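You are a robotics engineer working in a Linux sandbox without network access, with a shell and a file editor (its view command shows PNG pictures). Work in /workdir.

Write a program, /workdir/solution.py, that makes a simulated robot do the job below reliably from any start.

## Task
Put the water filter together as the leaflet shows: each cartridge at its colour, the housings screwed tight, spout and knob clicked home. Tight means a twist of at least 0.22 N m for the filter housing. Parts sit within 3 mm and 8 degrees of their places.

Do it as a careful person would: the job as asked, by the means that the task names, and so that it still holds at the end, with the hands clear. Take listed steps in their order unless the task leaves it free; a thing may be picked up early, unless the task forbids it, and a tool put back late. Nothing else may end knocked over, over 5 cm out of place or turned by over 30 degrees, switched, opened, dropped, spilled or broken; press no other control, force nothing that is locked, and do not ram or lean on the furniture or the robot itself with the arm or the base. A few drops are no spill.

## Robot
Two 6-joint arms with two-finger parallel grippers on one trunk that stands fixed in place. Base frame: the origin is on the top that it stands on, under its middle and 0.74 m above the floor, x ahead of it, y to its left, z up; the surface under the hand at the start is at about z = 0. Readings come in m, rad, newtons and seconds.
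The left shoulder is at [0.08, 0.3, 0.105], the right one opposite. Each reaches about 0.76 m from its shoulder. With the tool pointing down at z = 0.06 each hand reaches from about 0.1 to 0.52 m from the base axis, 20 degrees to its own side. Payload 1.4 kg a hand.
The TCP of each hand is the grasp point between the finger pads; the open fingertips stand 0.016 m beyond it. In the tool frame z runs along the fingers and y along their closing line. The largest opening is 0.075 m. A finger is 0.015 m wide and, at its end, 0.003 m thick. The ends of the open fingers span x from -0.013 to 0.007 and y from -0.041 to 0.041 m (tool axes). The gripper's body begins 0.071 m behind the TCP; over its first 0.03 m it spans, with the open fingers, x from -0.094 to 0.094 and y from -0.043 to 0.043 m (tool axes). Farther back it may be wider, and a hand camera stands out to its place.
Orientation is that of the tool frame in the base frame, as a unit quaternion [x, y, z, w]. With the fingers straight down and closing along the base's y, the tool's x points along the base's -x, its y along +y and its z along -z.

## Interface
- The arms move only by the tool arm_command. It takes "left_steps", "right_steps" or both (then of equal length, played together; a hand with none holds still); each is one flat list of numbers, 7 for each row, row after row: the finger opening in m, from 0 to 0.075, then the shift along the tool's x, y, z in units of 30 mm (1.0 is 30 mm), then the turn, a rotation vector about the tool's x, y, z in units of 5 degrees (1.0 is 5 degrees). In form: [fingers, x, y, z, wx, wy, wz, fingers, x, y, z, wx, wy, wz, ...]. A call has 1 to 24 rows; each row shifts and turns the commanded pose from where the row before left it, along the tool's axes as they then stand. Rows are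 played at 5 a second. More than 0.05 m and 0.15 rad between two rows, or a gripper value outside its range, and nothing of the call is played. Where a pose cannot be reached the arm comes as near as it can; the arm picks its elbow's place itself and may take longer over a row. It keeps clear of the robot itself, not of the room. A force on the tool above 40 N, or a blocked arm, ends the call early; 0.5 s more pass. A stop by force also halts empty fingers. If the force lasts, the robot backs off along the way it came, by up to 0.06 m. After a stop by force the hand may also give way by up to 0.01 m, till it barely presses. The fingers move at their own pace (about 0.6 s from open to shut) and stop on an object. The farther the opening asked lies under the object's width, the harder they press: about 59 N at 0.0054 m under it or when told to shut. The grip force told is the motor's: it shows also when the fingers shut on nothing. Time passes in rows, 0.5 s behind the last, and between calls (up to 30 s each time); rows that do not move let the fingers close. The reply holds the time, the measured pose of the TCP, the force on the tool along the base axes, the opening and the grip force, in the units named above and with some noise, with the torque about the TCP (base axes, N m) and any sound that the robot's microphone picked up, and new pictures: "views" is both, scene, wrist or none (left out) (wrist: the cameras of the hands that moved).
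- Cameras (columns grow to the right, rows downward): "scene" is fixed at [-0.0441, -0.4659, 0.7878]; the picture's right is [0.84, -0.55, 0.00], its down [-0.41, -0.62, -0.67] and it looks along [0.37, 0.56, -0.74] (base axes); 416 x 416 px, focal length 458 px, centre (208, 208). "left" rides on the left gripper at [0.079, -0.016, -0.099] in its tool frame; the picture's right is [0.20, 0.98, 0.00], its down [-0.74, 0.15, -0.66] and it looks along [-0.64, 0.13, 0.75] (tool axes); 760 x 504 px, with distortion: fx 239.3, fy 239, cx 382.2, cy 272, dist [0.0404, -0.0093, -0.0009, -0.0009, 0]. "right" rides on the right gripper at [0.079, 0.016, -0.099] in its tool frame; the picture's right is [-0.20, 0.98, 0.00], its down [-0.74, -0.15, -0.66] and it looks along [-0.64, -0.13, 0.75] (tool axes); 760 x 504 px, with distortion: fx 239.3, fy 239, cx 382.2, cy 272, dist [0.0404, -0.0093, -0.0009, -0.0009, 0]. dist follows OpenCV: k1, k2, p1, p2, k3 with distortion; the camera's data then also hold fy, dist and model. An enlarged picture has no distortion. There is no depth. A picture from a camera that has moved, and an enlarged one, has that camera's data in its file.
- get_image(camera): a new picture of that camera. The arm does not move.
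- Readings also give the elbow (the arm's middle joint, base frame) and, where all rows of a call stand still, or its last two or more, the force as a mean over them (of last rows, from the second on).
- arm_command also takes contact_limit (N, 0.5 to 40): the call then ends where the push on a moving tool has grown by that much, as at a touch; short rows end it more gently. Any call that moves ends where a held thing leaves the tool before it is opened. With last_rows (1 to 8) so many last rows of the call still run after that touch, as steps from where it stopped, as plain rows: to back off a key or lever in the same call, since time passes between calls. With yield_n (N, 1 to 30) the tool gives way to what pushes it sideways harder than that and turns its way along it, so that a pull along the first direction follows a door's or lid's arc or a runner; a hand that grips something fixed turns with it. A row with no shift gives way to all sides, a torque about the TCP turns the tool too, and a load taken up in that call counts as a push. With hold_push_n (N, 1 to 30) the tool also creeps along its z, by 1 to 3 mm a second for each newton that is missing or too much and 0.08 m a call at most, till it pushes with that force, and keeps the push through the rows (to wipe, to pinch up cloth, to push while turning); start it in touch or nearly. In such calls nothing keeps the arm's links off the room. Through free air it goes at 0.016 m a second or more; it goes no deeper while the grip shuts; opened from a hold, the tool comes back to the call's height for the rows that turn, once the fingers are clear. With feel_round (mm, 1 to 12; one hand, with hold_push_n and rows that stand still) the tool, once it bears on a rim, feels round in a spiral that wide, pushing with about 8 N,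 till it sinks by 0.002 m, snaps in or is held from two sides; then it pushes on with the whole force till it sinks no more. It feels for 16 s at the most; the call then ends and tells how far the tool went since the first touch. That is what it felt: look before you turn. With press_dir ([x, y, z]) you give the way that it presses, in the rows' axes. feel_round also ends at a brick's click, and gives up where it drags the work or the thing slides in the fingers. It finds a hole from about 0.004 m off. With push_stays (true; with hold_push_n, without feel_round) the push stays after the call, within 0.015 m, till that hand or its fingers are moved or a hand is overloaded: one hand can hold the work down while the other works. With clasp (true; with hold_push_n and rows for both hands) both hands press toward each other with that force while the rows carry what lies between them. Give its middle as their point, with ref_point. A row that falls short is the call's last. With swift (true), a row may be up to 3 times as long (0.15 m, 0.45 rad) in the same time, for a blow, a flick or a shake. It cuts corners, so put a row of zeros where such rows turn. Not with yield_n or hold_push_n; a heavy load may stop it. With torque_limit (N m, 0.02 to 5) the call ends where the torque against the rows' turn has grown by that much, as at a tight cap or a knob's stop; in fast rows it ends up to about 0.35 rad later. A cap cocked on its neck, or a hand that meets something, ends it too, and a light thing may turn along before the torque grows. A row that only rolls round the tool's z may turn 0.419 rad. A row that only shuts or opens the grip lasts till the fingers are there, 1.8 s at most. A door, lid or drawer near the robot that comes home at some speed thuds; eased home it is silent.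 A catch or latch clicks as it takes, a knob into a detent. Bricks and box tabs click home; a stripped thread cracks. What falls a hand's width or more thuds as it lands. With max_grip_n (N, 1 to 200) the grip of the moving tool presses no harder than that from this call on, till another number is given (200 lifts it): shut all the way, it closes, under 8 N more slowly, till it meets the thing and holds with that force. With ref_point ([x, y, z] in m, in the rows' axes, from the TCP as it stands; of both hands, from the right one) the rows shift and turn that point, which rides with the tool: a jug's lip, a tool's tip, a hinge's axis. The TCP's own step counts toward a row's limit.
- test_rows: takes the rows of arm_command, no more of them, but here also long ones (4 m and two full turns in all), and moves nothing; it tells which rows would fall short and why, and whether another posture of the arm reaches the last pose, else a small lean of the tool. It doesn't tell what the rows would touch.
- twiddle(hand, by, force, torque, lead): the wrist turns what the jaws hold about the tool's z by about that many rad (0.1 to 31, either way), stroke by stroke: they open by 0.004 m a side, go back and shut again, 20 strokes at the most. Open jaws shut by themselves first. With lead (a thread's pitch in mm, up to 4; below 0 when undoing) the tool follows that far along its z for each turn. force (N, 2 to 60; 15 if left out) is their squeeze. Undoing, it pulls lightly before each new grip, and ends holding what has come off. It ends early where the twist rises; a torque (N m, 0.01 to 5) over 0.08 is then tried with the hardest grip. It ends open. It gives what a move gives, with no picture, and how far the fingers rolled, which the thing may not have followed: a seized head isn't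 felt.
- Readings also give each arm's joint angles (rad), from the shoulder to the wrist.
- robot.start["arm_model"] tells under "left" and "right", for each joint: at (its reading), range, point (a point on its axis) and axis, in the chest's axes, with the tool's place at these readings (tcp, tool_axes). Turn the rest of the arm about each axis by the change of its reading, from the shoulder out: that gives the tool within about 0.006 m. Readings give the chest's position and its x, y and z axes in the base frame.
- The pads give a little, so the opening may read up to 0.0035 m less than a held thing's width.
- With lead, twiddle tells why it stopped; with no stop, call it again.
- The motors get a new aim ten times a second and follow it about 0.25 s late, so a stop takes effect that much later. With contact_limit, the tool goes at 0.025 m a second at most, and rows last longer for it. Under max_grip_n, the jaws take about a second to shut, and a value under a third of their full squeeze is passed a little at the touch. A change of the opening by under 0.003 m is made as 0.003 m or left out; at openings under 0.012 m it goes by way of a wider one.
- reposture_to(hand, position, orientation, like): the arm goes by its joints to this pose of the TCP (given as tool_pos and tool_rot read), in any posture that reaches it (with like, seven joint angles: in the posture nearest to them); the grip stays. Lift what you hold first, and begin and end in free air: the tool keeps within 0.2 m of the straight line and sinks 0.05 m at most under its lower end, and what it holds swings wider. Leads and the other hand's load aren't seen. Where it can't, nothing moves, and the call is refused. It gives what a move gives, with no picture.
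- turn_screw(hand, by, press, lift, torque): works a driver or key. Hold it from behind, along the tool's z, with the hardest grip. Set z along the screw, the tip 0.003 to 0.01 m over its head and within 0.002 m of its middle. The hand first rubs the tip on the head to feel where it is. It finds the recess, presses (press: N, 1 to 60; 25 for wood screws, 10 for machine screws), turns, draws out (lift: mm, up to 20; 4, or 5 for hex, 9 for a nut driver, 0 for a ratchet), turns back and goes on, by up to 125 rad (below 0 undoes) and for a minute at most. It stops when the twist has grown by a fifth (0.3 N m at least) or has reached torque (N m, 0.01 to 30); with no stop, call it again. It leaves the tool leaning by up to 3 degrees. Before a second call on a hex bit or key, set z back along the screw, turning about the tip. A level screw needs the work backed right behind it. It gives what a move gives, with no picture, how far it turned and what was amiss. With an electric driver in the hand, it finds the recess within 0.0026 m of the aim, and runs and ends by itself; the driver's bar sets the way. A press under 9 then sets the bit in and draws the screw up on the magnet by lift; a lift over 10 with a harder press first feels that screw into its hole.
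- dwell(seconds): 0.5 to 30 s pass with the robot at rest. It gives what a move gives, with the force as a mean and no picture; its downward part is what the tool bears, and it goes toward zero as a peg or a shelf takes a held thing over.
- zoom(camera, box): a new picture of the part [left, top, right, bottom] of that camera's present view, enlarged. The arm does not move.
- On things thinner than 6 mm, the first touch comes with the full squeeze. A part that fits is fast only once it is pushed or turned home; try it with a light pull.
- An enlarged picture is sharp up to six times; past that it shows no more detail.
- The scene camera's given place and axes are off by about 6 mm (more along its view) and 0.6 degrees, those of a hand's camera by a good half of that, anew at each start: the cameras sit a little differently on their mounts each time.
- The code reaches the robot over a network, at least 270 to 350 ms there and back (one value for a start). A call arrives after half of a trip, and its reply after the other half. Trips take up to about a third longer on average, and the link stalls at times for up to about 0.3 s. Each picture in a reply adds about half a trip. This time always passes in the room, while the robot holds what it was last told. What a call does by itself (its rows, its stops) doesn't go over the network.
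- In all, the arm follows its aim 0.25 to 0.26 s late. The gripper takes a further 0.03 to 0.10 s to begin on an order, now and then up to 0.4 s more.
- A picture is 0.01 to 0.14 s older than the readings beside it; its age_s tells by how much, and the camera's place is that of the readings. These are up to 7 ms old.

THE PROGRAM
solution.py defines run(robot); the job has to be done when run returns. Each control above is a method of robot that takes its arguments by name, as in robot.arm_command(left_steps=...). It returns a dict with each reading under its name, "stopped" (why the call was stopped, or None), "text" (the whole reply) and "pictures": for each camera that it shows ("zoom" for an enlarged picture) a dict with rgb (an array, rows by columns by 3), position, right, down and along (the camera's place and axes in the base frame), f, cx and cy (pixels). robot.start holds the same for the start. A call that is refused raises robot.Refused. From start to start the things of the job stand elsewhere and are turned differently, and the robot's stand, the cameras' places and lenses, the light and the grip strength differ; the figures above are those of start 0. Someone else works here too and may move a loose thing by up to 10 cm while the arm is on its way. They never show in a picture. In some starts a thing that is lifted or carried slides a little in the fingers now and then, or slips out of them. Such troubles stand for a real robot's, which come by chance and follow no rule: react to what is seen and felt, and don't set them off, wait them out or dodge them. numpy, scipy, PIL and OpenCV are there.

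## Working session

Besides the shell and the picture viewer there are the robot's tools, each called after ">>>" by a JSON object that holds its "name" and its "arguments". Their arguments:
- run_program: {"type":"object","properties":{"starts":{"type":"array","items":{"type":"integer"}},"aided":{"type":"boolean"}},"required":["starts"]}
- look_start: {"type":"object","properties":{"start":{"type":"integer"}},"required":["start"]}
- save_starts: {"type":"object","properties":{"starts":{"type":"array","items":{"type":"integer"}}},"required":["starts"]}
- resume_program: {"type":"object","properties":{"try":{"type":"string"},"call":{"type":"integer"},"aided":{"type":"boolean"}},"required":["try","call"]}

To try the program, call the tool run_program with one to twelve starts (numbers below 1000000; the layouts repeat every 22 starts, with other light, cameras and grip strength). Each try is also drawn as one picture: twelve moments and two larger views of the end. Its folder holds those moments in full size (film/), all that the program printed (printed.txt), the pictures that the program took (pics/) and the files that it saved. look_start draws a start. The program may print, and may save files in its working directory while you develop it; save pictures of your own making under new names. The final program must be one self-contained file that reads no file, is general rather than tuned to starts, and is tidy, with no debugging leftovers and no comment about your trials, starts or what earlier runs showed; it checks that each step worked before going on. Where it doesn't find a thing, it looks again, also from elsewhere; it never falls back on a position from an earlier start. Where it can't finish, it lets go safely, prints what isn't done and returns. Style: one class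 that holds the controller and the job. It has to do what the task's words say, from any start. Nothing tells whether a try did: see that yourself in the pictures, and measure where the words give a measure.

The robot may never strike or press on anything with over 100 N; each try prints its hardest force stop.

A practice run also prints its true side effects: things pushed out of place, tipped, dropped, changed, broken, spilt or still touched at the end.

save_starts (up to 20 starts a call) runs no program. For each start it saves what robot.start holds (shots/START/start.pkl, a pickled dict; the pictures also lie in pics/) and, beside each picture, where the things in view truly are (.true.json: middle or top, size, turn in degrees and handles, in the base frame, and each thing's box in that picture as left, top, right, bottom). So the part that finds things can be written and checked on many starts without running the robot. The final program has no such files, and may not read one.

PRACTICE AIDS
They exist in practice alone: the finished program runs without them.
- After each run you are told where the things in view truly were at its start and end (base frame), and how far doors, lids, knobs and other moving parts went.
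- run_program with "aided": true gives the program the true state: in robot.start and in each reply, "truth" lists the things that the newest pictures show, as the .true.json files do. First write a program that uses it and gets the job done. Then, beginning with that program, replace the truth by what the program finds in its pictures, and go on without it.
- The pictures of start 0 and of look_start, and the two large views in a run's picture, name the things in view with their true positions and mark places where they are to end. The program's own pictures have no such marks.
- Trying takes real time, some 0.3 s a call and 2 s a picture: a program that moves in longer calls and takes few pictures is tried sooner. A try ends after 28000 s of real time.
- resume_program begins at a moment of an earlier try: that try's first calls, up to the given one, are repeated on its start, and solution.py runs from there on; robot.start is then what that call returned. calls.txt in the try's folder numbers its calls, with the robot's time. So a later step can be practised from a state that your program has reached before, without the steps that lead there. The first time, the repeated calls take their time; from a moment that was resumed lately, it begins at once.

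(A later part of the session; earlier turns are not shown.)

```bash
cd /workdir/dev; cat src/40_product.py src/50_finding.py src/55_grips.py
```

```text
# ---------------------------------------------------------------- the filter and its parts

BASE_TOP, BOARD_TOP = 0.0455, 0.01
BASE = box((0, 0, (BOARD_TOP + BASE_TOP) / 2), (0.05, 0.165, (BASE_TOP - BOARD_TOP) / 2))
BOARD = box((0.0743, -0.0003, BOARD_TOP / 2), (0.165, 0.36, BOARD_TOP / 2))
TABLE = box((0, 0, -0.5), (2, 2, 0.5))
LEAFLET = box((0.443, 0, 0.072), (0.1, 0.3, 0.2), turn(Y, 0.52))
WALLS = [box((0.95, 0, 0), (0.5, 2, 2)), box((0, 1.3, 0), (2, 0.5, 2)), box((0, -1.285, 0), (2, 0.5, 2))]
CLUTTER = box((0.05, 0, 0), (0.4, 0.775, 0.125))            # the layer over the table in which loose parts may turn up
NECKS = np.array([(0, y, BASE_TOP) for y in (0.12, 0.038, -0.044)])
LABELS = NECKS - 0.0387 * X
NECK_TOP, SPIGOT_TOP = 0.0615, 0.08
STEM, STEM_TOP = np.array([-0.026, -0.114, BASE_TOP]), 0.06
SOCKET, SOCKET_TOP = np.array([0.02, -0.138, BASE_TOP]), 0.063
HOLDER, HOLDER_TOP = np.array([0.15, -0.16, BOARD_TOP]), 0.028
RAIL_TOP = 0.019
RAILS = [box((0.135, y + side, 0.0145), (0.031, 0.002, 0.0045)) for y in (0.195, 0.103, 0.011) for side in (-0.0135, 0.0135)]


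def post(foot, top, radius):
    return rod(foot, (foot[0], foot[1], top), radius)


FITTINGS = [post(neck, top, radius) for neck in NECKS for top, radius in ((NECK_TOP, 0.022), (SPIGOT_TOP, 0.006))] \
    + [post(STEM, STEM_TOP, 0.004), post(SOCKET, SOCKET_TOP, 0.012), post(HOLDER, HOLDER_TOP, 0.011)] + RAILS

FLOORS = [BOARD] + [box((0.135, y, 0.0145), (0.031, 0.016, 0.0045)) for y in (0.195, 0.103, 0.011)] + [BASE]

# Tints: the direction of a colour in the log ratios of red and blue to green, and its least strength.
TINTS = {'yellow': (0.2, -0.98, 0.25), 'red': (0.96, -0.29, 0.4), 'blue': (-0.75, 0.66, 0.12), 'teal': (-0.99, -0.1, 0.4)}
CARTRIDGE_COLOURS = ('black', 'yellow', 'red')
COLOURS = ['unseen', 'plain', 'dusky', 'black', 'chrome', *TINTS]
HUES = {'yellow': np.array([0.5, 0.5, -1]), 'red': np.array([1, -0.5, -0.5]), 'black': -LIGHT,
        'blue': np.array([-1, 0, 1]), 'teal': np.array([-1, 0.7, 0.3]), 'chrome': ANY}
SPOUT_LINE = np.array([(0, 0, z) for z in np.arange(0.056, 0.112, 0.008)]
                      + [(0.032 - 0.032 * math.cos(a), 0, 0.1165 + 0.032 * math.sin(a)) for a in np.linspace(0, 2.9, 12)])


def probes(inside, outside):
    """Points that should and should not show a part's colour, with weights.

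    Their coordinates (mm) run across the line of sight, toward the eye, toward the rim that outlines the
    top, and along the axis.
    """
    return np.vstack([np.c_[np.array(points) / 1000, np.full(len(points), weight / len(points))]
                      for points, weight in ((inside, 1), (outside, -1.5))])


def solid_probes(radius, length, rows):
    def outline(r, beyond):
        sides = [(side * r, 0, 0, z) for side in (-1, 1) for z in np.linspace(0.1, 0.9, rows) * length]
        return sides + [(r * math.sin(a), 0, way * r * math.cos(a), z) for a in (-0.8, 0, 0.8)
                        for way, z in ((1, length + beyond), (-1, -beyond))]

    return probes(outline(0.75 * radius, -3) + [(0, 0, 0, length / 2)], outline(radius + 4, 2))


def round_kind(name, radius, length, **details):
    skin = [(*(radius * out + z * Z), 0) for z in np.linspace(0, length, 2 + int(length / 0.02)) for out in spokes(12)]
    return Record(name=name, radius=radius, length=length, solids=[rod(ORIGIN, length * Z, radius)],
                  skin=np.array(skin), **details)


# A part is gripped at one of the heights on its axis, or that far aside of it, with the tool tilted against
# it by one of the tilts (degrees), and pinched so far beyond the TCP. On its way down to its seat it is
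# measured anew at each of the stops.
SEAL = round_kind(
    'seal', 0.028, 0.004, width=0.005, heights=(0.0015,), asides=(-0.0255, 0.0255), tilts=(0, 10, 20),
    pinch=0.013, squeeze=15, stops=(0.019, 0.003, 0),
    probes=probes(np.c_[25.5 * spokes(16), [2] * 16], np.c_[np.vstack([17 * spokes(8), 34 * spokes(8)]), [2] * 16]))
CARTRIDGE = round_kind(
    'cartridge', 0.0172, 0.09, width=0.0345, heights=(0.076, 0.06, 0.045), asides=(0,), tilts=range(-90, 91, 15),
    pinch=0.003, squeeze=35, stops=(0.024, 0.022),
    probes=probes([(x, y, 0, z) for x, y in ((-12, 12), (0, 17), (12, 12)) for z in (14, 35, 55, 76)],
                  [(x, 0, 0, z) for x in (-22, 22) for z in (20, 45, 70)]
                  + [(x, 16, 0, z) for x in (-8, 8) for z in (3, 87)] + [(0, 0, 13, 90), (0, 0, -13, 0)]))
HOUSING = round_kind(
    'housing', 0.0268, 0.112, width=0.052, heights=(0.1, 0.075, 0.056, 0.025), asides=(0,), tilts=range(-90, 91, 15),
    pinch=0.002, squeeze=40, stops=(0.099, 0.08, 0.008, 0.005), probes=solid_probes(27, 112, 4))
KNOB = round_kind(
    'knob', 0.0127, 0.022, width=0.025, heights=(0.013,), asides=(0,), tilts=range(-90, 91, 15),
    pinch=0.008, squeeze=45, stops=(0.015, 0.013), probes=solid_probes(13, 22, 2))
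SPOUT = Record(
    name='spout', radius=0.007, length=0.153, width=0.008, heights=(0.11, 0.1, 0.085), asides=(0,),
    tilts=range(-80, 81, 20), pinch=0.002, squeeze=200, stops=(0.02, 0.018),
    solids=[rod(ORIGIN, 0.05 * Z, 0.009), rod(0.05 * Z, SPOUT_LINE[7], 0.0045)]
    + [rod(a, 2 * b - a, 0.0055) for a, b in zip(SPOUT_LINE[7::2], SPOUT_LINE[8::2])],
    skin=np.array([(0, 0, z, 0.009) for z in (0.009, 0.022, 0.035, 0.048)] + [(*p, 0.006) for p in SPOUT_LINE]),
    probes=probes([(0, 0, 0, z) for z in (6, 20, 30, 40)] + [(x, 0, 0, z) for x, _, z in 1000 * SPOUT_LINE[1::2]],
                  [(x, 0, 0, z) for x in (-11, 11) for z in (6, 60, 80, 100, 120)] + [(0, 0, 0, -10), (0, 0, 0, 150)]
                  + [(32, 0, 0, 137), (32, 0, 0, 160), (52, 0, 0, 122), (75, 0, 0, 126)]))
# The ways in which a seal can hang on the rim of its neck.
ASKEW = np.vstack([frame(ORIGIN, turn(Z, WAYS)) @ frame((off, 0, rise), turn(Y, tilt))
                   for off, rise, tilt in ((0.001, 0.0075, 0.32), (0.0065, 0.0095, 0.39))])
THREAD = 0.0095                                             # how far a housing sinks as it is screwed on
SNAP = 0.002                                                # and the spout as it clicks
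TIGHT = 0.22                                                # N m


def leaflet_steps(label_colours):
    """Each step: the kind and colour of its part, the seat where the part is let go, and its home under that."""
    def step(kind, colour, place, height, sink=0.0, heading=0.0):
        home = frame((*place[:2], height), turn(Z, heading))
        return Record(kind=kind, colour=colour, home=home, seat=shifted(home, sink * Z), part=None, tries=0)

    return [step(SEAL, 'black', neck, BASE_TOP, 0.019) for neck in NECKS] \
        + [step(CARTRIDGE, colour, neck, NECK_TOP) for neck, colour in zip(NECKS, label_colours)] \
        + [step(HOUSING, 'blue', neck, 0.0495, THREAD) for neck in NECKS] \
        + [step(KNOB, 'teal', STEM, 0.049), step(SPOUT, 'chrome', SOCKET, 0.046, SNAP, -math.pi / 2)]


def rim_edges(eye, radius, height, way, rounding, colour, side=1):
    """The outline of a round part's rounded rim at the end that faces this way; side -1 for the rim of a hole."""
    rim = circle(height * Z - way * rounding, radius - side * rounding, 32, colour)
    out = side * rim[:, 6:9]
    normal = unit(np.cross(rim[:, 3:6], eye - rim[:, :3]))
    normal *= np.sign(dot(normal, out + way))[:, None]
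    return edge_rows(rim[:, :3] + rounding * normal, rim[:, 3:6], normal, colour, (dot(normal, out) > 0) & (normal @ way > 0))


def band_edges(eye, radius, ends, colour, roundings=(None, None), count=10):
    """The outline of a stretch of a round part. An end with no rounding only borders on the next stretch."""
    low, high = ends[0] * Z, ends[1] * Z
    sides = [grazing(low, high, radius, eye, sign * np.cross(Z, eye)) for sign in (1, -1)]
    rows = [line(low + radius * out, high + radius * out, count, out, colour, norm(eye[:2]) > 1.2 * radius) for out in sides]
    for end, way, rounding in zip(ends, (-Z, Z), roundings):
        if rounding is None:
            rim = circle(end * Z, radius, 32, colour)
            rows.append(edge_rows(rim[:, :3], rim[:, 3:6], way, colour, dot(rim[:, 6:9], unit(eye - rim[:, :3])) > 0.2))
        else:
            rows.append(rim_edges(eye, radius, end, way, rounding, colour))
    return np.vstack(rows)


def part_edges(part, eye):
    """The edges that the part shows to an eye, both in the part's frame."""
    kind, colour = part.kind, HUES[part.colour]
    if kind is SEAL:
        return np.vstack([rim_edges(eye, radius, height, way, 0.001, colour, side)
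                          for radius, side in ((0.028, 1), (0.023, -1)) for height, way in ((0, -Z), (0.004, Z))])
    if kind is CARTRIDGE:
        bores = [circle(z * Z, 0.0063, 12, -LIGHT, way * unit(eye - z * Z)[2] > 0.35) for z, way in ((0, -1), (0.09, 1))]
        rims = [rim_edges(eye, 0.0177, z, way * Z, 0.0005, ANY)[::2] for z, way in ((0, -1), (0.09, 1))]
        return np.vstack([band_edges(eye, 0.0172, (0.0075, 0.0825), colour, count=16)] + bores + rims)
    if kind is HOUSING:
        rows = np.vstack([band_edges(eye, 0.0264, (0.094, 0.112), colour, (None, 0.003), 4),
                          band_edges(eye, 0.0268, (0, 0.016), colour, (0, None), 3)])
        inner = (rows[:, 2] > 0.015) & (rows[:, 2] < 0.095) & (abs(rows[:, 8]) == 1)
        rows[inner, 9:] = ANY
        rows[inner & (rows[:, 8] * (eye[2] - rows[:, 2]) > 0), :2] *= 0.865       # seen through the clear wall
        tube = band_edges(eye, 0.0255, (0.022, 0.088), ANY, count=8)
        return np.vstack([rows, tube[abs(tube[:, 5]) > 0.5]])
    if kind is KNOB:
        return band_edges(eye, 0.0127, (0, 0.022), colour, (0.0005, 0.003), 5)
    rows = [band_edges(eye, 0.009, (0.015, 0.047), ANY, count=8), rim_edges(eye, 0.005, 0, -Z, 0.001, ANY)[::2]]
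    for a, b in zip(SPOUT_LINE, SPOUT_LINE[1:]):
        for sign in (1, -1):
            out = grazing(a, b, 0.0045, eye, sign * np.cross(b - a, eye - a))
            rows.append(line(a + 0.0045 * out, b + 0.0045 * out, 2, out, ANY, abs(unit(b - a) @ unit(eye - a)) < 0.9))
    return np.vstack(rows)


def station_edges(eye, rough=False):
    """Edges of base, board and labels. A rough search leaves out the edge that the leaflet stands near."""
    board = slab_outline(BOARD, 0.003, 0.025, eye, 0.016, -LIGHT)
    rows = [slab_outline(BASE, 0.0059, 0.008, eye, 0.008, LIGHT), board[~(rough & (board[:, 0] > 0.225))]]
    for neck, label in zip(NECKS, LABELS):
        for side in (1, -1):
            long_side, short_side = label + side * 0.0054 * X, label + side * 0.0199 * Y
            rows.append(line(long_side - 0.017 * Y, long_side + 0.017 * Y, 8, side * X, INK))
            rows.append(line(short_side - 0.004 * X, short_side + 0.004 * X, 4, side * Y, INK))
        rows.append(circle(neck + (SPIGOT_TOP - BASE_TOP) * Z, 0.003, 8, -LIGHT))
    return np.vstack(rows)



# ---------------------------------------------------------------- finding parts

def colour_map(view):
    """For each pixel the index in COLOURS of what it looks like."""
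    pixels = view.image[::4, ::4].reshape(-1, 3)
    white = pixels[np.argsort(pixels.sum(1))[int(0.78 * len(pixels)):int(0.96 * len(pixels))]].mean(0)
    logs = np.log(view.image / white + 0.05).astype(np.float32)
    redness, blueness, light = logs[..., 0] - logs[..., 1], logs[..., 2] - logs[..., 1], logs.mean(-1)
    around, ground = (cv2.morphologyEx(light, how, np.ones((17, 17), np.uint8)) for how in (cv2.MORPH_CLOSE, cv2.MORPH_OPEN))
    colours = np.where(light < -0.95, COLOURS.index('dusky'), COLOURS.index('plain')).astype(np.uint8)
    colours[light > ground + 0.17] = COLOURS.index('chrome')
    colours[light < np.clip(around - 0.3, -1.4, -0.95)] = COLOURS.index('black')
    for name, (red, blue, least) in TINTS.items():
        strength = red * redness + blue * blueness - 1.5 * np.maximum(abs(blue * redness - red * blueness) - 0.04, 0)
        colours[strength > least + 0.3 * (light < -1.5)] = COLOURS.index(name)
    return colours * view.free


def read_labels(views):
    """The colours of the three labels on the base."""
    points = LABELS[:, None] + np.linspace(-0.012, 0.012, 5)[:, None] * Y
    seen = np.hstack([sample(view.colours, project(view, points), cv2.INTER_NEAREST) for view in views])
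    return max(permutations(CARTRIDGE_COLOURS),
               key=lambda order: sum(np.sum(row == COLOURS.index(colour)) for row, colour in zip(seen, order)))


def silhouette(view, solids):
    """The pixels that these solids cover."""
    covered = np.zeros_like(view.free)
    for solid in solids:
        rim = spokes(12) if solid.round else grid((-1, 1), (-1, 1), [0])
        points = apply(solid.pose, np.vstack([rim + z * Z for z in np.linspace(-1, 1, 5)]) * solid.half)
        pixels = project(view, points[(points - view.pose[:3, 3]) @ view.pose[:3, 2] > 0.01])
        if len(pixels) > 2:
            cv2.fillConvexPoly(covered, cv2.convexHull(np.rint(pixels).astype(np.int32)), 1)
    return cv2.dilate(covered, np.ones((3, 3), np.uint8)) > 0


def likeness(view, colour, explained, screens):
    """1 where the view shows this colour, -1 where it shows bare room, about 0 where it tells nothing."""
    values = {'unseen': 0, 'plain': -1, 'chrome': -1, 'dusky': 0.2 if colour == 'black' else -1, colour: 1}
    like = np.float32([values.get(name, -0.2) for name in COLOURS])[view.colours]
    like[silhouette(view, view.solids + screens) & (like < 0)] = 0
    like[silhouette(view, explained + view.solids * (colour in ('black', 'chrome'))) & (like > 0)] = 0
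    return like


def probe_points(kind, poses, eye):
    """The kind's probes as they lie, for this eye, on a part at each of these poses."""
    axis, to_eye = poses[:, :3, 2], eye - middle_of(kind, poses)
    across = poses[:, :3, 0] if kind is SPOUT else unit(np.cross(axis, to_eye))
    front = np.cross(across, axis)
    rim = front * np.where(dot(axis, to_eye) > 0, -1, 1)[:, None]
    return kind.probes[:, :4] @ np.stack([across, front, rim, axis], 1) + poses[:, None, :3, 3]


def match(kind, poses, views, likes, solids=None):
    """How many views' worth of evidence there is for a part at each pose, and how many could tell."""
    score, telling, weights = 0.0, 0.0, kind.probes[:, 4]
    for view, like in zip(views, likes):
        points = probe_points(kind, poses, view.pose[:3, 3])
        values = sample(like, project(view, points))
        if solids is not None:
            values *= ~hidden(view.pose[:3, 3], points.reshape(-1, 3), solids).reshape(values.shape)
        if kind is CARTRIDGE:                               # seen end on, it shows only a white cap
            values *= abs(dot(poses[:, :3, 2], unit(view.pose[:3, 3] - middle_of(kind, poses))))[:, None] < 0.9
        score = score + np.where(weights > 0, values, np.maximum(values, 0)) @ weights
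        telling = telling + abs(values) @ np.maximum(weights, 0)
    return score, telling


def floor_under(points):
    heights = np.zeros(points.shape[:-1])
    for slab in FLOORS:
        over = np.all(abs(points[..., :2] - slab.pose[:2, 3]) < slab.half[:2], -1)
        heights = np.where(over, slab.pose[2, 3] + slab.half[2], heights)
    return heights


def posed(kind, middles, axes):
    return frame(middles - kind.length / 2 * axes[..., 2], axes)


def middle_of(kind, pose):
    return pose[..., :3, 3] + kind.length / 2 * pose[..., :3, 2]


def table_spots(step):
    low, high = CLUTTER.pose[:3, 3] - CLUTTER.half, CLUTTER.pose[:3, 3] + CLUTTER.half
    spots = grid(np.arange(low[0] + step / 2, high[0], step), np.arange(low[1] + step / 2, high[1], step), [0])
    spots[:, 2] = floor_under(spots)
    return spots[distance(spots, [LEAFLET]) > 0]


def likely_poses(kind, views, likes):
    """Standing and lying poses at the spots where the views show the most of the part's colour."""
    spots = table_spots(0.003 if kind in (SEAL, SPOUT) else kind.radius / 4)
    standing, lying = np.eye(3)[None], turn(Z, WAYS[:12]) @ turn(Y, math.pi / 2)
    if kind is SPOUT:
        lying = np.vstack([turn(Z, np.arange(48) * math.tau / 48) @ turn(X, side * 1.615) for side in (1, -1)])
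    poses = []
    for height, axes in [(kind.length / 2, standing)] * (kind is not SPOUT) + [(kind.radius, lying)] * (kind is not SEAL):
        points = (spots + height * Z)[:, None] + (0.025 * spokes(5) if kind is SEAL else ORIGIN[None])
        shown = sum(np.maximum(sample(like, project(view, points)), -0.5).mean(1) for view, like in zip(views, likes))
        best = np.argsort(-shown)[:400]
        poses.append(posed(kind, (spots[best] + height * Z)[:, None], axes).reshape(-1, 4, 4))
    return np.vstack(poses)


def best_near(kind, pose, pivot, spread, views, likes, random):
    """The pose that matches the views best, within about this spread along and about the pivot's axes."""
    def poses(steps):
        return pivot @ frame(steps[..., :3] * spread[:3], turn(steps[..., 3:] * spread[3:])) @ inverse(pivot) @ pose

    step, width = np.zeros(6), np.ones(6)
    for _ in range(5):
        steps = step + width * random.normal(size=(200, 6))
        best = steps[np.argsort(0.01 * norm(steps) ** 2 - match(kind, poses(steps), views, likes)[0])[:20]]
        step, width = best.mean(0), 0.8 * best.std(0) + 0.2 * width
    return poses(step)


def flipped(kind, pose):
    return pose @ frame(kind.length * Z, turn(X, math.pi))


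def at_rest(kind, pose):
    """The pose made to stand or lie flat on what is under it, or None if it is far from doing so."""
    middle, axis = middle_of(kind, pose), pose[:3, 2]
    standing = np.sign(axis[2]) * Z, kind.length / 2, 0.09 if kind is SEAL else 0.3
    for ideal, height, slack in (standing, (unit(axis * [1, 1, 0]), kind.radius, 0.04)):
        place = middle * [1, 1, 0] + (floor_under(middle) + height) * Z
        if norm(ideal - axis) < slack and norm(place - middle) < 0.006 and kind is not SPOUT:
            return posed(kind, place, aligned(axis, ideal) @ pose[:3, :3])
    return None


def end_vote(part, view, solids):
    """Above 0 if the view bears out which end of the part is the open one: only the closed end looks smooth."""
    kind, vote = part.kind, 0.0
    face = np.vstack([ring / 4 * spokes(4 * ring) for ring in (1, 2, 3, 4)])
    x, y = face[:, :2].T
    smooth = np.c_[x * 0 + 1, x, y, x * x, x * y, y * y]
    for end, way in ((0, -1), (kind.length, 1)):
        points = apply(part.pose, face * (kind.radius - 0.0075) + end * Z)
        to_eye = view.pose[:3, 3] - points.mean(0)
        facing = way * unit(to_eye) @ part.pose[:3, 2]
        pixels = facing * 1.7 * kind.radius * view.focal[0] / norm(to_eye)
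        if 0.42 < facing < 0.88 and pixels > 14 and in_sight(view, points, solids).all():
            logs = np.log(sample(view.image, project(view, points)) + 10)
            rough = norm(np.std(logs - smooth @ np.linalg.lstsq(smooth, logs, rcond=None)[0], 0))
            vote -= way * np.clip(math.log(rough / 0.08) / 0.4, -1, 1) * min(pixels / 25, 1)
    return vote


# ---------------------------------------------------------------- grips

BACK_OFF = 0.05


def backed(tool, by=BACK_OFF):
    return tool @ frame(-by * Z)


def grips_on(part):
    """The tool's poses in the part's frame: a row for each grip, of the ways round the part that come to the same.

    A part that lies awkwardly may also be taken from its lower end's side and, at worst, with the very fingertips.
    """
    kind, tools = part.kind, []
    tilts = [*kind.tilts, *range(105, 256, 15)] if part.awkward and kind in (HOUSING, KNOB) else kind.tilts
    ends = (0.007, kind.length - 0.007) if kind in (CARTRIDGE, HOUSING) else ()
    depths = [(kind.pinch, kind.heights), (max(kind.pinch, 0.011), kind.heights + ends)]
    for pinch, heights in depths[:max(part.awkward, 1)]:
        height, aside, tilt = grid(heights, kind.asides, np.radians(tilts)).T
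        tools.append(frame(np.c_[0 * aside, aside, height], tool_axes(0, tilt)) @ frame((-0.001, 0, -pinch)))
    grips = frame(ORIGIN, turn(Z, WAYS)) @ np.vstack(tools)[:, None]
    grips = grips[:, ::2].reshape(-1, 1, 4, 4) if kind is SPOUT else grips
    if kind is SEAL:
        return grips
    balls = hand_balls(1, kind.width + 0.016)
    gaps = [distance(apply(backed(grips[:, 0], by), balls[:, :3]), kind.solids) - balls[:, 3] for by in (0, 0.02, 0.04)]
    return grips[np.min(gaps, (0, 2)) > 0.004]


def seating_quality(kind, grips):
    """How well a part is seen, guided and pushed onto its seat with these grips."""
    tilt = np.degrees(np.arctan2(-grips[..., 2, 0], -grips[..., 2, 2]))
    if kind is KNOB or kind is SEAL:
        return np.interp(tilt, (-90, -45, -15, 0, 20, 45, 90), (0.02, 0.2, 0.8, 1, 1, 0.5, 0.02))
    return np.interp(tilt, (-90, -45, -15, 0, 15, 40, 60, 90), (0.02, 0.15, 0.3, 0.75, 1, 1, 0.55, 0.05))


def lift_off(kind, pose):
    """How far straight up a part at this pose has to go to be free."""
    return kind.stops[0] + 0.01 if floor_under(pose[:3, 3]) > 0.04 and pose[2, 2] > 0.9 else 0.03


def near(pose, seat, off, lean=0.12):
    """Whether a part's lower end and its axis are within so much (m, rad) of the seat's."""
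    return pose is not None and norm(pose[:3, 3] - seat[:3, 3]) < off and norm(pose[:3, 2] - seat[:3, 2]) < lean
```

```bash
cd /workdir/dev; cat src/60_motion.py src/70_looking.py
```

```text
# ---------------------------------------------------------------- the job

def tool_steps(q):
    """The tool's shift and turn from each of these joint angles to the next, in its own axes."""
    tools = links(q)[:, 6]
    steps = inverse(tools[:-1]) @ tools[1:]
    return np.c_[steps[:, :3, 3], Rotation.from_matrix(steps[:, :3, :3]).as_rotvec()]


def between(a, b, speed=1.0):
    """Readings for the rows of a joint move from a to b, eased at both ends."""
    steps = tool_steps(np.linspace(a, b, 9))
    count = int(8 * max(norm(steps[:, :3]).max() / 0.032, norm(steps[:, 3:]).max() / 0.09) / speed) + 1
    paces = np.r_[0.4, np.ones(count), 0.4] if count > 1 else np.ones(2)
    return a + np.cumsum(paces / paces.sum())[:, None] * (b - a)


def effort(a, b):
    return norm((a - b) * [1.2, 1.2, 1, 0.6, 0.5, 0.35])


class FilterAssembly:
    """Calibrates the arms on the filter base, finds the parts and fits them in the leaflet's order."""

    def __init__(self, robot):
        self.robot = robot
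        self.random = np.random.default_rng(0)
        self.arms = [new_arm('left'), new_arm('right')]
        self.steps = leaflet_steps(CARTRIDGE_COLOURS)
        self.parts = [Record(kind=step.kind, colour=step.colour, pose=None, last_place=None, vote=0, fast=False,
                             turned=None, attempts=0, awkward=0) for step in self.steps[::-1]]
        self.last_goal = None
        self.clicked = False
        self.station = np.eye(4)
        self.scene_pose = None
        self.reply = None
        self.note(robot.start)
        for arm in self.arms:
            self.forget_aim(arm)

    # ------------------------------------------------------------ moving

    def note(self, reply):
        self.reply = reply
        self.clicked |= 'snap' in str(reply.get('heard'))
        for arm in self.arms:
            told = frame(reply[f'{arm.name}_tool_pos'], Rotation.from_quat(reply[f'{arm.name}_tool_rot']).as_matrix())
            arm.q = joint_angles(inverse(arm.told_foot) @ told)[0]
            arm.width = reply[f'{arm.name}_opening']
            self.follow_hand(arm)

    @staticmethod
    def follow_hand(arm):
        if arm.held is not None:
            arm.held.pose = tool_pose(arm) @ arm.in_hand

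    @staticmethod
    def forget_aim(arm):
        arm.aim, arm.slack = arm.q.copy(), np.array([-FRICTION, FRICTION])

    def send(self, arm, aims, **options):
        """Takes the commanded pose through those of these joint angles. Tells whether all rows ran."""
        aims = np.vstack([arm.aim, aims])
        while len(long := np.flatnonzero(np.any(norm(tool_steps(aims).reshape(-1, 2, 3)) > (0.045, 0.14), 1))):
            aims = np.insert(aims, long + 1, (aims[long] + aims[long + 1]) / 2, 0)
        rows = np.insert(tool_steps(aims) / np.repeat((0.03, math.radians(5)), 3), 0, arm.opening, 1)
        for batch in np.array_split(rows, math.ceil(len(rows) / 24)):
            self.note(self.robot.arm_command(views='none', **{f'{arm.name}_steps': batch.ravel().tolist()}, **options))
            if self.reply['stopped'] or 'out of reach' in self.reply['text']:
                for halted in self.arms if self.reply['stopped'] else [arm]:
                    self.forget_aim(halted)
                self.note(self.robot.dwell(seconds=1))
                self.check_hold(arm)
                return False
        arm.aim = aims[-1]
        self.check_hold(arm)
        return True

    def check_hold(self, arm):
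        part = arm.held
        if part is not None and arm.width < 0.7 * part.kind.width:
            arm.held = None
            self.lose(part)
            raise RuntimeError(f'the {part.kind.name} slipped out of the fingers')

    def play(self, arm, path, touching=False):
        """Moves through these readings, aiming ahead of them by the friction of each joint.

        Moves that touch nothing also teach how large that friction is. If such a move ends far off,
        the commanded pose lay elsewhere than was reckoned: it is reckoned anew and the rest is made up.
        """
        lag, way, aims = np.clip(arm.aim - arm.q, *arm.slack), arm.way, [arm.aim]
        start = arm.q
        for step, q in zip(np.diff(np.vstack([start, path]), axis=0), path):
            lag, way = np.clip(lag + 10 * step, *arm.slack), np.clip(way + step / BACKLASH, -1, 1)
            aims.append(q + lag)
        ran = self.send(arm, np.array(aims[1:] + aims[-1:]))
        off = np.max(norm(tool_steps(np.array([arm.q, path[-1]])).reshape(2, 3)) / (0.01, 0.05)) if ran else math.inf
        arm.way = way if off < 2 and len(path) > 3 else np.clip(arm.way + (arm.q - start) / BACKLASH, -1, 1)
        if ran and not touching and off > 1 and norm(self.reply[f'{arm.name}_force']) < 9:
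            self.forget_aim(arm)
            arm.aim += np.clip(lag, *arm.slack)
            return self.play(arm, between(arm.q, path[-1], 0.3), touching=True)
        if not touching and off < 1:
            for side, sign in enumerate((-1, 1)):
                slid = (lag == arm.slack[side]) & (sign * (arm.q - start) > 0.0015)
                change = 0.3 * slid * (np.clip(arm.aim - arm.q, -4 * FRICTION, 4 * FRICTION) - lag)
                arm.slack[side] += change
                arm.slack[1 - side] += change / 2
            drift = 0.15 * arm.slack.mean(0) * (arm.held is None)
            arm.aim, arm.slack = arm.aim - drift, np.sort(arm.slack - drift, axis=0)
        return off < 2

    def straight(self, arm, goal, step=0.008, touching=False):
        """Moves the tool along a straight line."""
        start = tool_pose(arm)
        whole = step_between(start, goal)
        count = int(max(norm(whole[:3]) / step, norm(whole[3:]) / 0.06)) + 1
        tools = nudged(start, whole * np.linspace(0, 1, count + 1)[1:, None])
        path, room = readings_for(arm, tools)
        for _ in range(3):
            path, room = readings_for(arm, tools, np.clip(arm.way + (path - arm.q) / BACKLASH, -1, 1))
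        if room.min() < -0.1:
            raise RuntimeError('out of reach')
        return self.play(arm, np.clip(path, LOWEST + 0.015, HIGHEST - 0.015), touching)

    def settle(self, arm, goal, within=0.0009, point=ORIGIN):
        """Corrects the tool's pose till this point of the tool frame is where it belongs."""
        for _ in range(5):
            if norm(apply(tool_pose(arm), point[None]) - apply(goal, point[None]))[0] < within:
                break
            self.straight(arm, goal)

    def grip(self, arm, opening, force=200, rows=2):
        arm.opening = float(np.clip(opening, 0, WIDEST))
        self.send(arm, np.tile(arm.aim, (rows, 1)), max_grip_n=force)
        return arm.width

    # ------------------------------------------------------------ finding a way

    def robot_feet(self, grown=0.0):
        """The feet of the arms and of the camera stand. The arms refuse to come near them, hence the growth."""
        feet = [rod(a.foot[:3, 3], a.foot[:3, 3] + 0.16 * Z, 0.05 + grown) for a in self.arms]
        plates = [box(a.foot[:3, 3] - 0.01 * X, np.add((0.038, 0.105, 0.008), np.multiply(grown, (1, 1, 5))))
                  for a in self.arms]
        return feet + plates + placed(inverse(self.station), [rod(ORIGIN, 0.12 * Z, 0.055)])

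    def part_solids(self, apart=None):
        return [solid for part in self.parts if part.pose is not None and part is not apart
                for solid in placed(part.pose, part.kind.solids)]

    def obstacles(self, arm, apart, other_at):
        """All that the arm has to keep off, but for one part, with the other arm at these readings."""
        unplaced = [post(HOLDER - 0.02 * Y, 0.165, 0.05)] * any(part.kind is SPOUT for part in self.lost())
        return [TABLE, BOARD, BASE, LEAFLET] + WALLS + FITTINGS + self.robot_feet(0.011) + self.part_solids(apart) \
            + unplaced + arm_solids(self.other(arm), other_at)

    def other(self, arm):
        return self.arms[arm is self.arms[0]]

    @staticmethod
    def clearance(arm, q, solids, balls):
        frames = true_links(arm, q)
        points = apply(frames[..., 6, :, :], balls[:, :3])
        hand = (distance(points, solids, 0.065) - balls[:, 3]).min(-1)
        in_upper_arm = apply(inverse(frames[..., 1, :, :]), points)
        own = (distance(in_upper_arm, [rod(ORIGIN, 0.28 * Z, 0.055)]) - balls[:, 3]).min(-1)
        return np.minimum.reduce([hand, own, distance(link_balls(frames), solids).min(-1) - 0.048])

    @staticmethod
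    def carried_balls(arm):
        balls = hand_balls(arm.side, max(arm.opening, arm.width))
        if arm.held is None:
            return balls
        skin = arm.held.kind.skin
        return np.vstack([balls, np.c_[apply(arm.in_hand, skin[:, :3]), skin[:, 3]]])

    def route(self, arm, goal, room, climb):
        """Readings to pass on the way to the goal, keeping this much room where its ends allow.

        Since things may have been moved, it also rises over all of them, at least as steeply as the climb.
        """
        balls, ends = self.carried_balls(arm), np.array([arm.q, goal])
        groups = [(solids, slope, self.clearance(arm, ends, solids, balls))
                  for solids, slope in ((self.obstacles(arm, arm.held, self.other(arm).q), 0.1), ([CLUTTER], climb)) if slope]
        tips = tool_pose(arm, ends)[:, :3, 3]

        def advance(a, b):
            """The stretch from a toward b that is free, and whether it gets there."""
            q = np.linspace(a, b, 3 + int(effort(a, b) / 0.03))
            away = norm(tool_pose(arm, q)[:, None, :3, 3] - tips)
            free = np.all([self.clearance(arm, q, solids, balls) > np.minimum(room, (gaps - 0.002 + slope * away).min(1))
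                           for solids, slope, gaps in groups], 0)
            return (q, True) if free[1:].all() else (q[:max(np.argmin(free[1:]), 1)], False)

        def shortened(stops):
            for _ in range(40):
                way = np.vstack([np.linspace(a, b, 4, endpoint=False) for a, b in zip(stops, stops[1:])] + [goal])
                i, k = np.sort(self.random.choice(len(way), 2, replace=False))
                i, k = (i // 4 * 4, (k + 3) // 4 * 4) if self.random.random() < 0.7 else (i, k)
                shorter = stops[:(i + 3) // 4] + [way[i], way[k]] + stops[k // 4 + 1:]
                costs = [sum(effort(a, b) + 0.2 for a, b in zip(s, s[1:])) for s in (shorter, stops)]
                if costs[0] < costs[1] - 0.01 and advance(way[i], way[k])[1]:
                    stops = shorter
            return stops

        if advance(*ends)[1]:
            return [goal]
        trees = [[[end]] for end in ends]
        for attempt in range(250):
            spread = self.random.uniform(0.1, 0.7) * (self.random.normal(size=6) * 0.7 - [0, 0.5, 0.2, 0, 0, 0])
            target = np.clip(arm.q + self.random.uniform(-0.1, 1.1) * (goal - arm.q) + spread, LOWEST + 0.08, HIGHEST - 0.08)
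            if readings_for(arm, tool_pose(arm, target))[1] < 0.04:
                continue
            for tree in trees[::1 if attempt % 2 else -1]:
                branch = min(tree, key=lambda stops: effort(stops[-1], target))
                stretch, there = advance(branch[-1], target)
                target = stretch[-1]
                tree.append(branch + [target] * (len(stretch) > 1))
            if there:
                return shortened(trees[0][-1] + trees[1][-1][-2::-1])[1:]
        return None

    def travel(self, arm, goal):
        self.last_goal = arm, goal
        demands = [(0.02, 0.5), (0.02, 0.1), (0.01, 0.1)] + [(0.01, 0)] * (not self.lost())
        stops = next(filter(None, (self.route(arm, goal, *demand) for demand in demands)), None)
        if stops is None:
            raise RuntimeError('no free way')
        speed = 1.0 if arm.held is None else 0.7
        if not self.play(arm, np.vstack([between(a, b, speed) for a, b in zip([arm.q] + stops, stops)])):
            raise RuntimeError('stopped on the way')

    def rest(self, arm):
        """Readings with the hand raised and swung as far aside as there is room."""
        q = np.array([(swing * arm.side, -0.4, -0.3, 1.3, 0, 0) for swing in (0.7, 0.5, 0.3, 0.1, -0.1)])
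        room = distance(tool_pose(arm, q)[:, :3, 3], WALLS, 0.2)
        return q[np.argmax(room)]

    def park(self, arm):
        if effort(arm.q, self.rest(arm)) > 0.1:
            self.travel(arm, self.rest(arm))

    # ------------------------------------------------------------ looking

    def fit_camera(self, view, doubt, reaches):
        """Corrects the view's pose by the edges of the base and the board."""
        solids = self.part_solids()

        def evidence(pose, reach):
            view.pose = pose
            edges = station_edges(pose[:3, 3], reach > 7)
            on_base = edges[:, 2] > 0.0101
            seen = in_sight(view, edges[:, :3], solids) & (on_base | ~hidden(pose[:3, 3], edges[:, :3], [BASE]))
            return [(view, edges[seen])]

        prior = view.pose
        span = 3 * math.sqrt(np.diag(doubt)[3:].max()) + 3 * math.sqrt(np.diag(doubt)[:3].max())
        start = prior
        for width, step in ((3, 0.02), (1.5, 0.007)):
            if span > 4 * step:
                angles = np.arange(-min(span, 0.15), min(span, 0.15) + 1e-6, step)
                moves = start @ frame(ORIGIN, turn(grid(angles, angles, angles))) @ inverse(start)
                edges = evidence(start, 8)[0][1][::2]
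                start = inverse(best_move(view, edges, moves, width)) @ start if len(edges) else start
                span = 0.029
        fit = fit_pose(start, prior, doubt, evidence, reaches, -1)
        fit.sound = fit.good >= (40 if reaches[0] > 7 else 15) and fit.share > 0.5
        view.pose = fit.pose if fit.sound else prior
        return fit

    def hand_view(self, arm):
        view = new_view(self.robot.get_image(camera=arm.name)['pictures'][arm.name])
        told = inverse(arm.told_foot) @ view.pose
        if len(arm.told_mounts) < 20:
            arm.told_mounts.append(step_between(arm.told_mount, inverse(links(arm.q)[6]) @ told))
        view.q = joint_angles(told @ inverse(nudged(arm.told_mount, np.median(arm.told_mounts, 0))))[0]
        view.way, view.solids = arm.way, arm_solids(self.other(arm)) + arm_solids(arm)[:1] + self.robot_feet()
        view.pose = arm.mount
        mask_hand(view, arm.width)
        return view

    def look(self, arm):
        """A picture of the arm's camera. Where it shows the base, it improves the arm's calibration."""
        view = self.hand_view(arm)
        view.pose, by_error, by_joint = camera_model(arm, view.q, view.way)
        doubt = by_error @ arm.doubt @ by_error.T + 2 * model_scatter(by_joint)
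        view.fit = self.fit_camera(view, doubt, (12, 12, 8, 5, 3, 2, 2) if len(arm.sightings) < 5 else (7, 5, 3, 2, 2))
        if view.fit.sound:
            arm.sightings.append(Record(q=view.q, way=view.way, pose=view.pose, weight=view.fit.weight, pull=view.fit.pull))
            calibrate(arm)
        view.pose, view.tool = camera_model(arm, view.q, view.way, True)[0], true_links(arm, view.q, view.way)[6]
        view.colours = colour_map(view)
        self.follow_hand(arm)
        return view

    def look_scene(self):
        view = new_view(self.robot.get_image(camera='scene')['pictures']['scene'])
        view.pose = view.pose if self.scene_pose is None else self.scene_pose
        view.solids = arm_solids(self.arms[0]) + arm_solids(self.arms[1]) + self.robot_feet()
        view.colours = colour_map(view)
        return view

    def find_station(self):
        """Finds the filter base in the scene picture; from then on places count from it."""
        view = self.look_scene()
        told = view.pose
        edges = station_edges(told[:3, 3] - 0.3 * X)[::4]
        spots = grid(np.arange(0.12, 0.5, 0.006), np.arange(-0.3, 0.36, 0.006), [0], np.arange(-0.3, 0.31, 0.05))
        station = best_move(view, edges, frame(spots[:, :3], turn(Z, spots[:, 3])), 2.5)
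        view.pose, view.solids = inverse(station) @ told, placed(inverse(station), view.solids)
        doubt = np.diag([0.015] * 3 + [0.008, 0.008, 0.02]) ** 2
        view.pose = self.fit_camera(view, doubt, (8, 6, 4, 3)).pose
        slide = best_move(view, station_edges(view.pose[:3, 3]), frame(np.arange(-0.2, 0.2, 0.002)[:, None] * Y), 1.5)
        view.pose, view.solids = inverse(slide) @ view.pose, placed(inverse(slide), view.solids)
        fit = self.fit_camera(view, doubt / 4, (5, 4, 3, 2, 2))
        if not fit.sound:
            return False
        level = told @ inverse(view.pose)
        self.station = frame(level[:3, 3] * [1, 1, 0], turn(Z, math.atan2(level[1, 0], level[0, 0])))
        self.scene_pose = view.pose
        for arm in self.arms:
            arm.foot = inverse(self.station) @ arm.told_foot
        return True

    def vantages(self, arm, target, nearest, farthest):
        """Free readings from which the hand's camera sees the target at such a distance, and the camera's poses."""
        q = self.random.uniform((-1.45, -1.0, -1.1, -0.2, -0.9, -1.5), (1.45, 0.9, 0.9, 1.42, 0.9, 1.5), (30000, 6))
        cameras = true_foot(arm) @ links(q)[:, 6] @ arm.mount
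        seen = apply(inverse(cameras), target[None])[:, 0]
        x, y = (seen[:, :2] / np.maximum(seen[:, 2:], 1e-6)).T
        q = q[(abs(x) < 0.6) & (y > -0.8) & (y < -0.3) & (norm(seen) > nearest) & (norm(seen) < farthest)
              & (cameras[:, 2, 3] < 0.42)][:900]
        q = q[readings_for(arm, tool_pose(arm, q))[1] > 0.1]
        solids = self.obstacles(arm, arm.held, self.rest(self.other(arm))) + [CLUTTER] * bool(self.lost())
        q = q[self.clearance(arm, q, solids, self.carried_balls(arm)) > 0.025][:250]
        return q, tool_pose(arm, q) @ arm.mount

    def calibrate_arm(self, arm):
        """Looks at the base from postures that tell the most about the arm. Gives the views."""
        arm.sightings, arm.errors, arm.doubt = [], ERROR_MEAN, np.diag(ERROR_SPREAD ** 2)
        marks = grid((-0.05, 0.05), np.linspace(-0.165, 0.165, 5), [BASE_TOP])
        q, cameras = self.vantages(arm, BASE.pose[:3, 3] + 0.03 * arm.side * Y, 0.22, 0.48)
        local = apply(inverse(cameras), marks)
        x, y = (local[..., i] / np.maximum(local[..., 2], 1e-3) for i in (0, 1))
        worth = np.mean(((abs(x) < 1.3) & (y > -1.0) & (y < -0.2)) * np.minimum(1, 0.3 / norm(local)), 1)
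        views, left = [], list(range(len(q)))
        while left and len(arm.sightings) < 7 and len(views) < 14:
            gains = []
            for i in left:
                by_error = camera_model(arm, q[i], np.sign(q[i] - arm.q))[1] / np.array([0.001] * 3 + [0.003] * 3)[:, None]
                news = np.linalg.slogdet(np.eye(6) + by_error @ arm.doubt @ by_error.T)[1]
                gains.append((news if arm.sightings else 0) + 8 * worth[i] - 0.5 * effort(arm.q, q[i]))
            self.travel(arm, q[left.pop(int(np.argmax(gains)))])
            views.append(self.look(arm))
            if len(views) == 1:
                arm.mount = fit_mount(arm, views).pose
                calibrate(arm)
        mount = fit_mount(arm, views)
        if len(arm.sightings) < 5 or mount.share < 0.7:
            raise RuntimeError(f'the {arm.name} camera could not be calibrated')
        arm.mount = mount.pose
        calibrate(arm)
        views = [view for view in views if view.fit.sound]
        for view, seen in zip(views, arm.sightings):
            view.pose = seen.pose
        return views

    def open_up(self):
        """Finds the base and raises the arms. If they hid the base, it is sought again."""
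        found = self.find_station()
        for arm in self.arms:
            self.play(arm, between(arm.q, arm.q + [0, -0.3, 0, -0.1, 0, 0], 0.7))
            self.play(arm, between(arm.q, self.rest(arm) * [found, 1, 1, 1, 1, 1]))
        if not (found or self.find_station()):
            raise RuntimeError('the filter base is not in sight')

    def prepare(self):
        """Calibrates both arms, reads the labels and finds the parts."""
        views = []
        for arm in self.arms:
            self.park(self.other(arm))
            views += self.calibrate_arm(arm)
        self.park(self.arms[1])
        self.steps = leaflet_steps(read_labels(views))
        self.locate_lost(views + [self.look_scene()])
```

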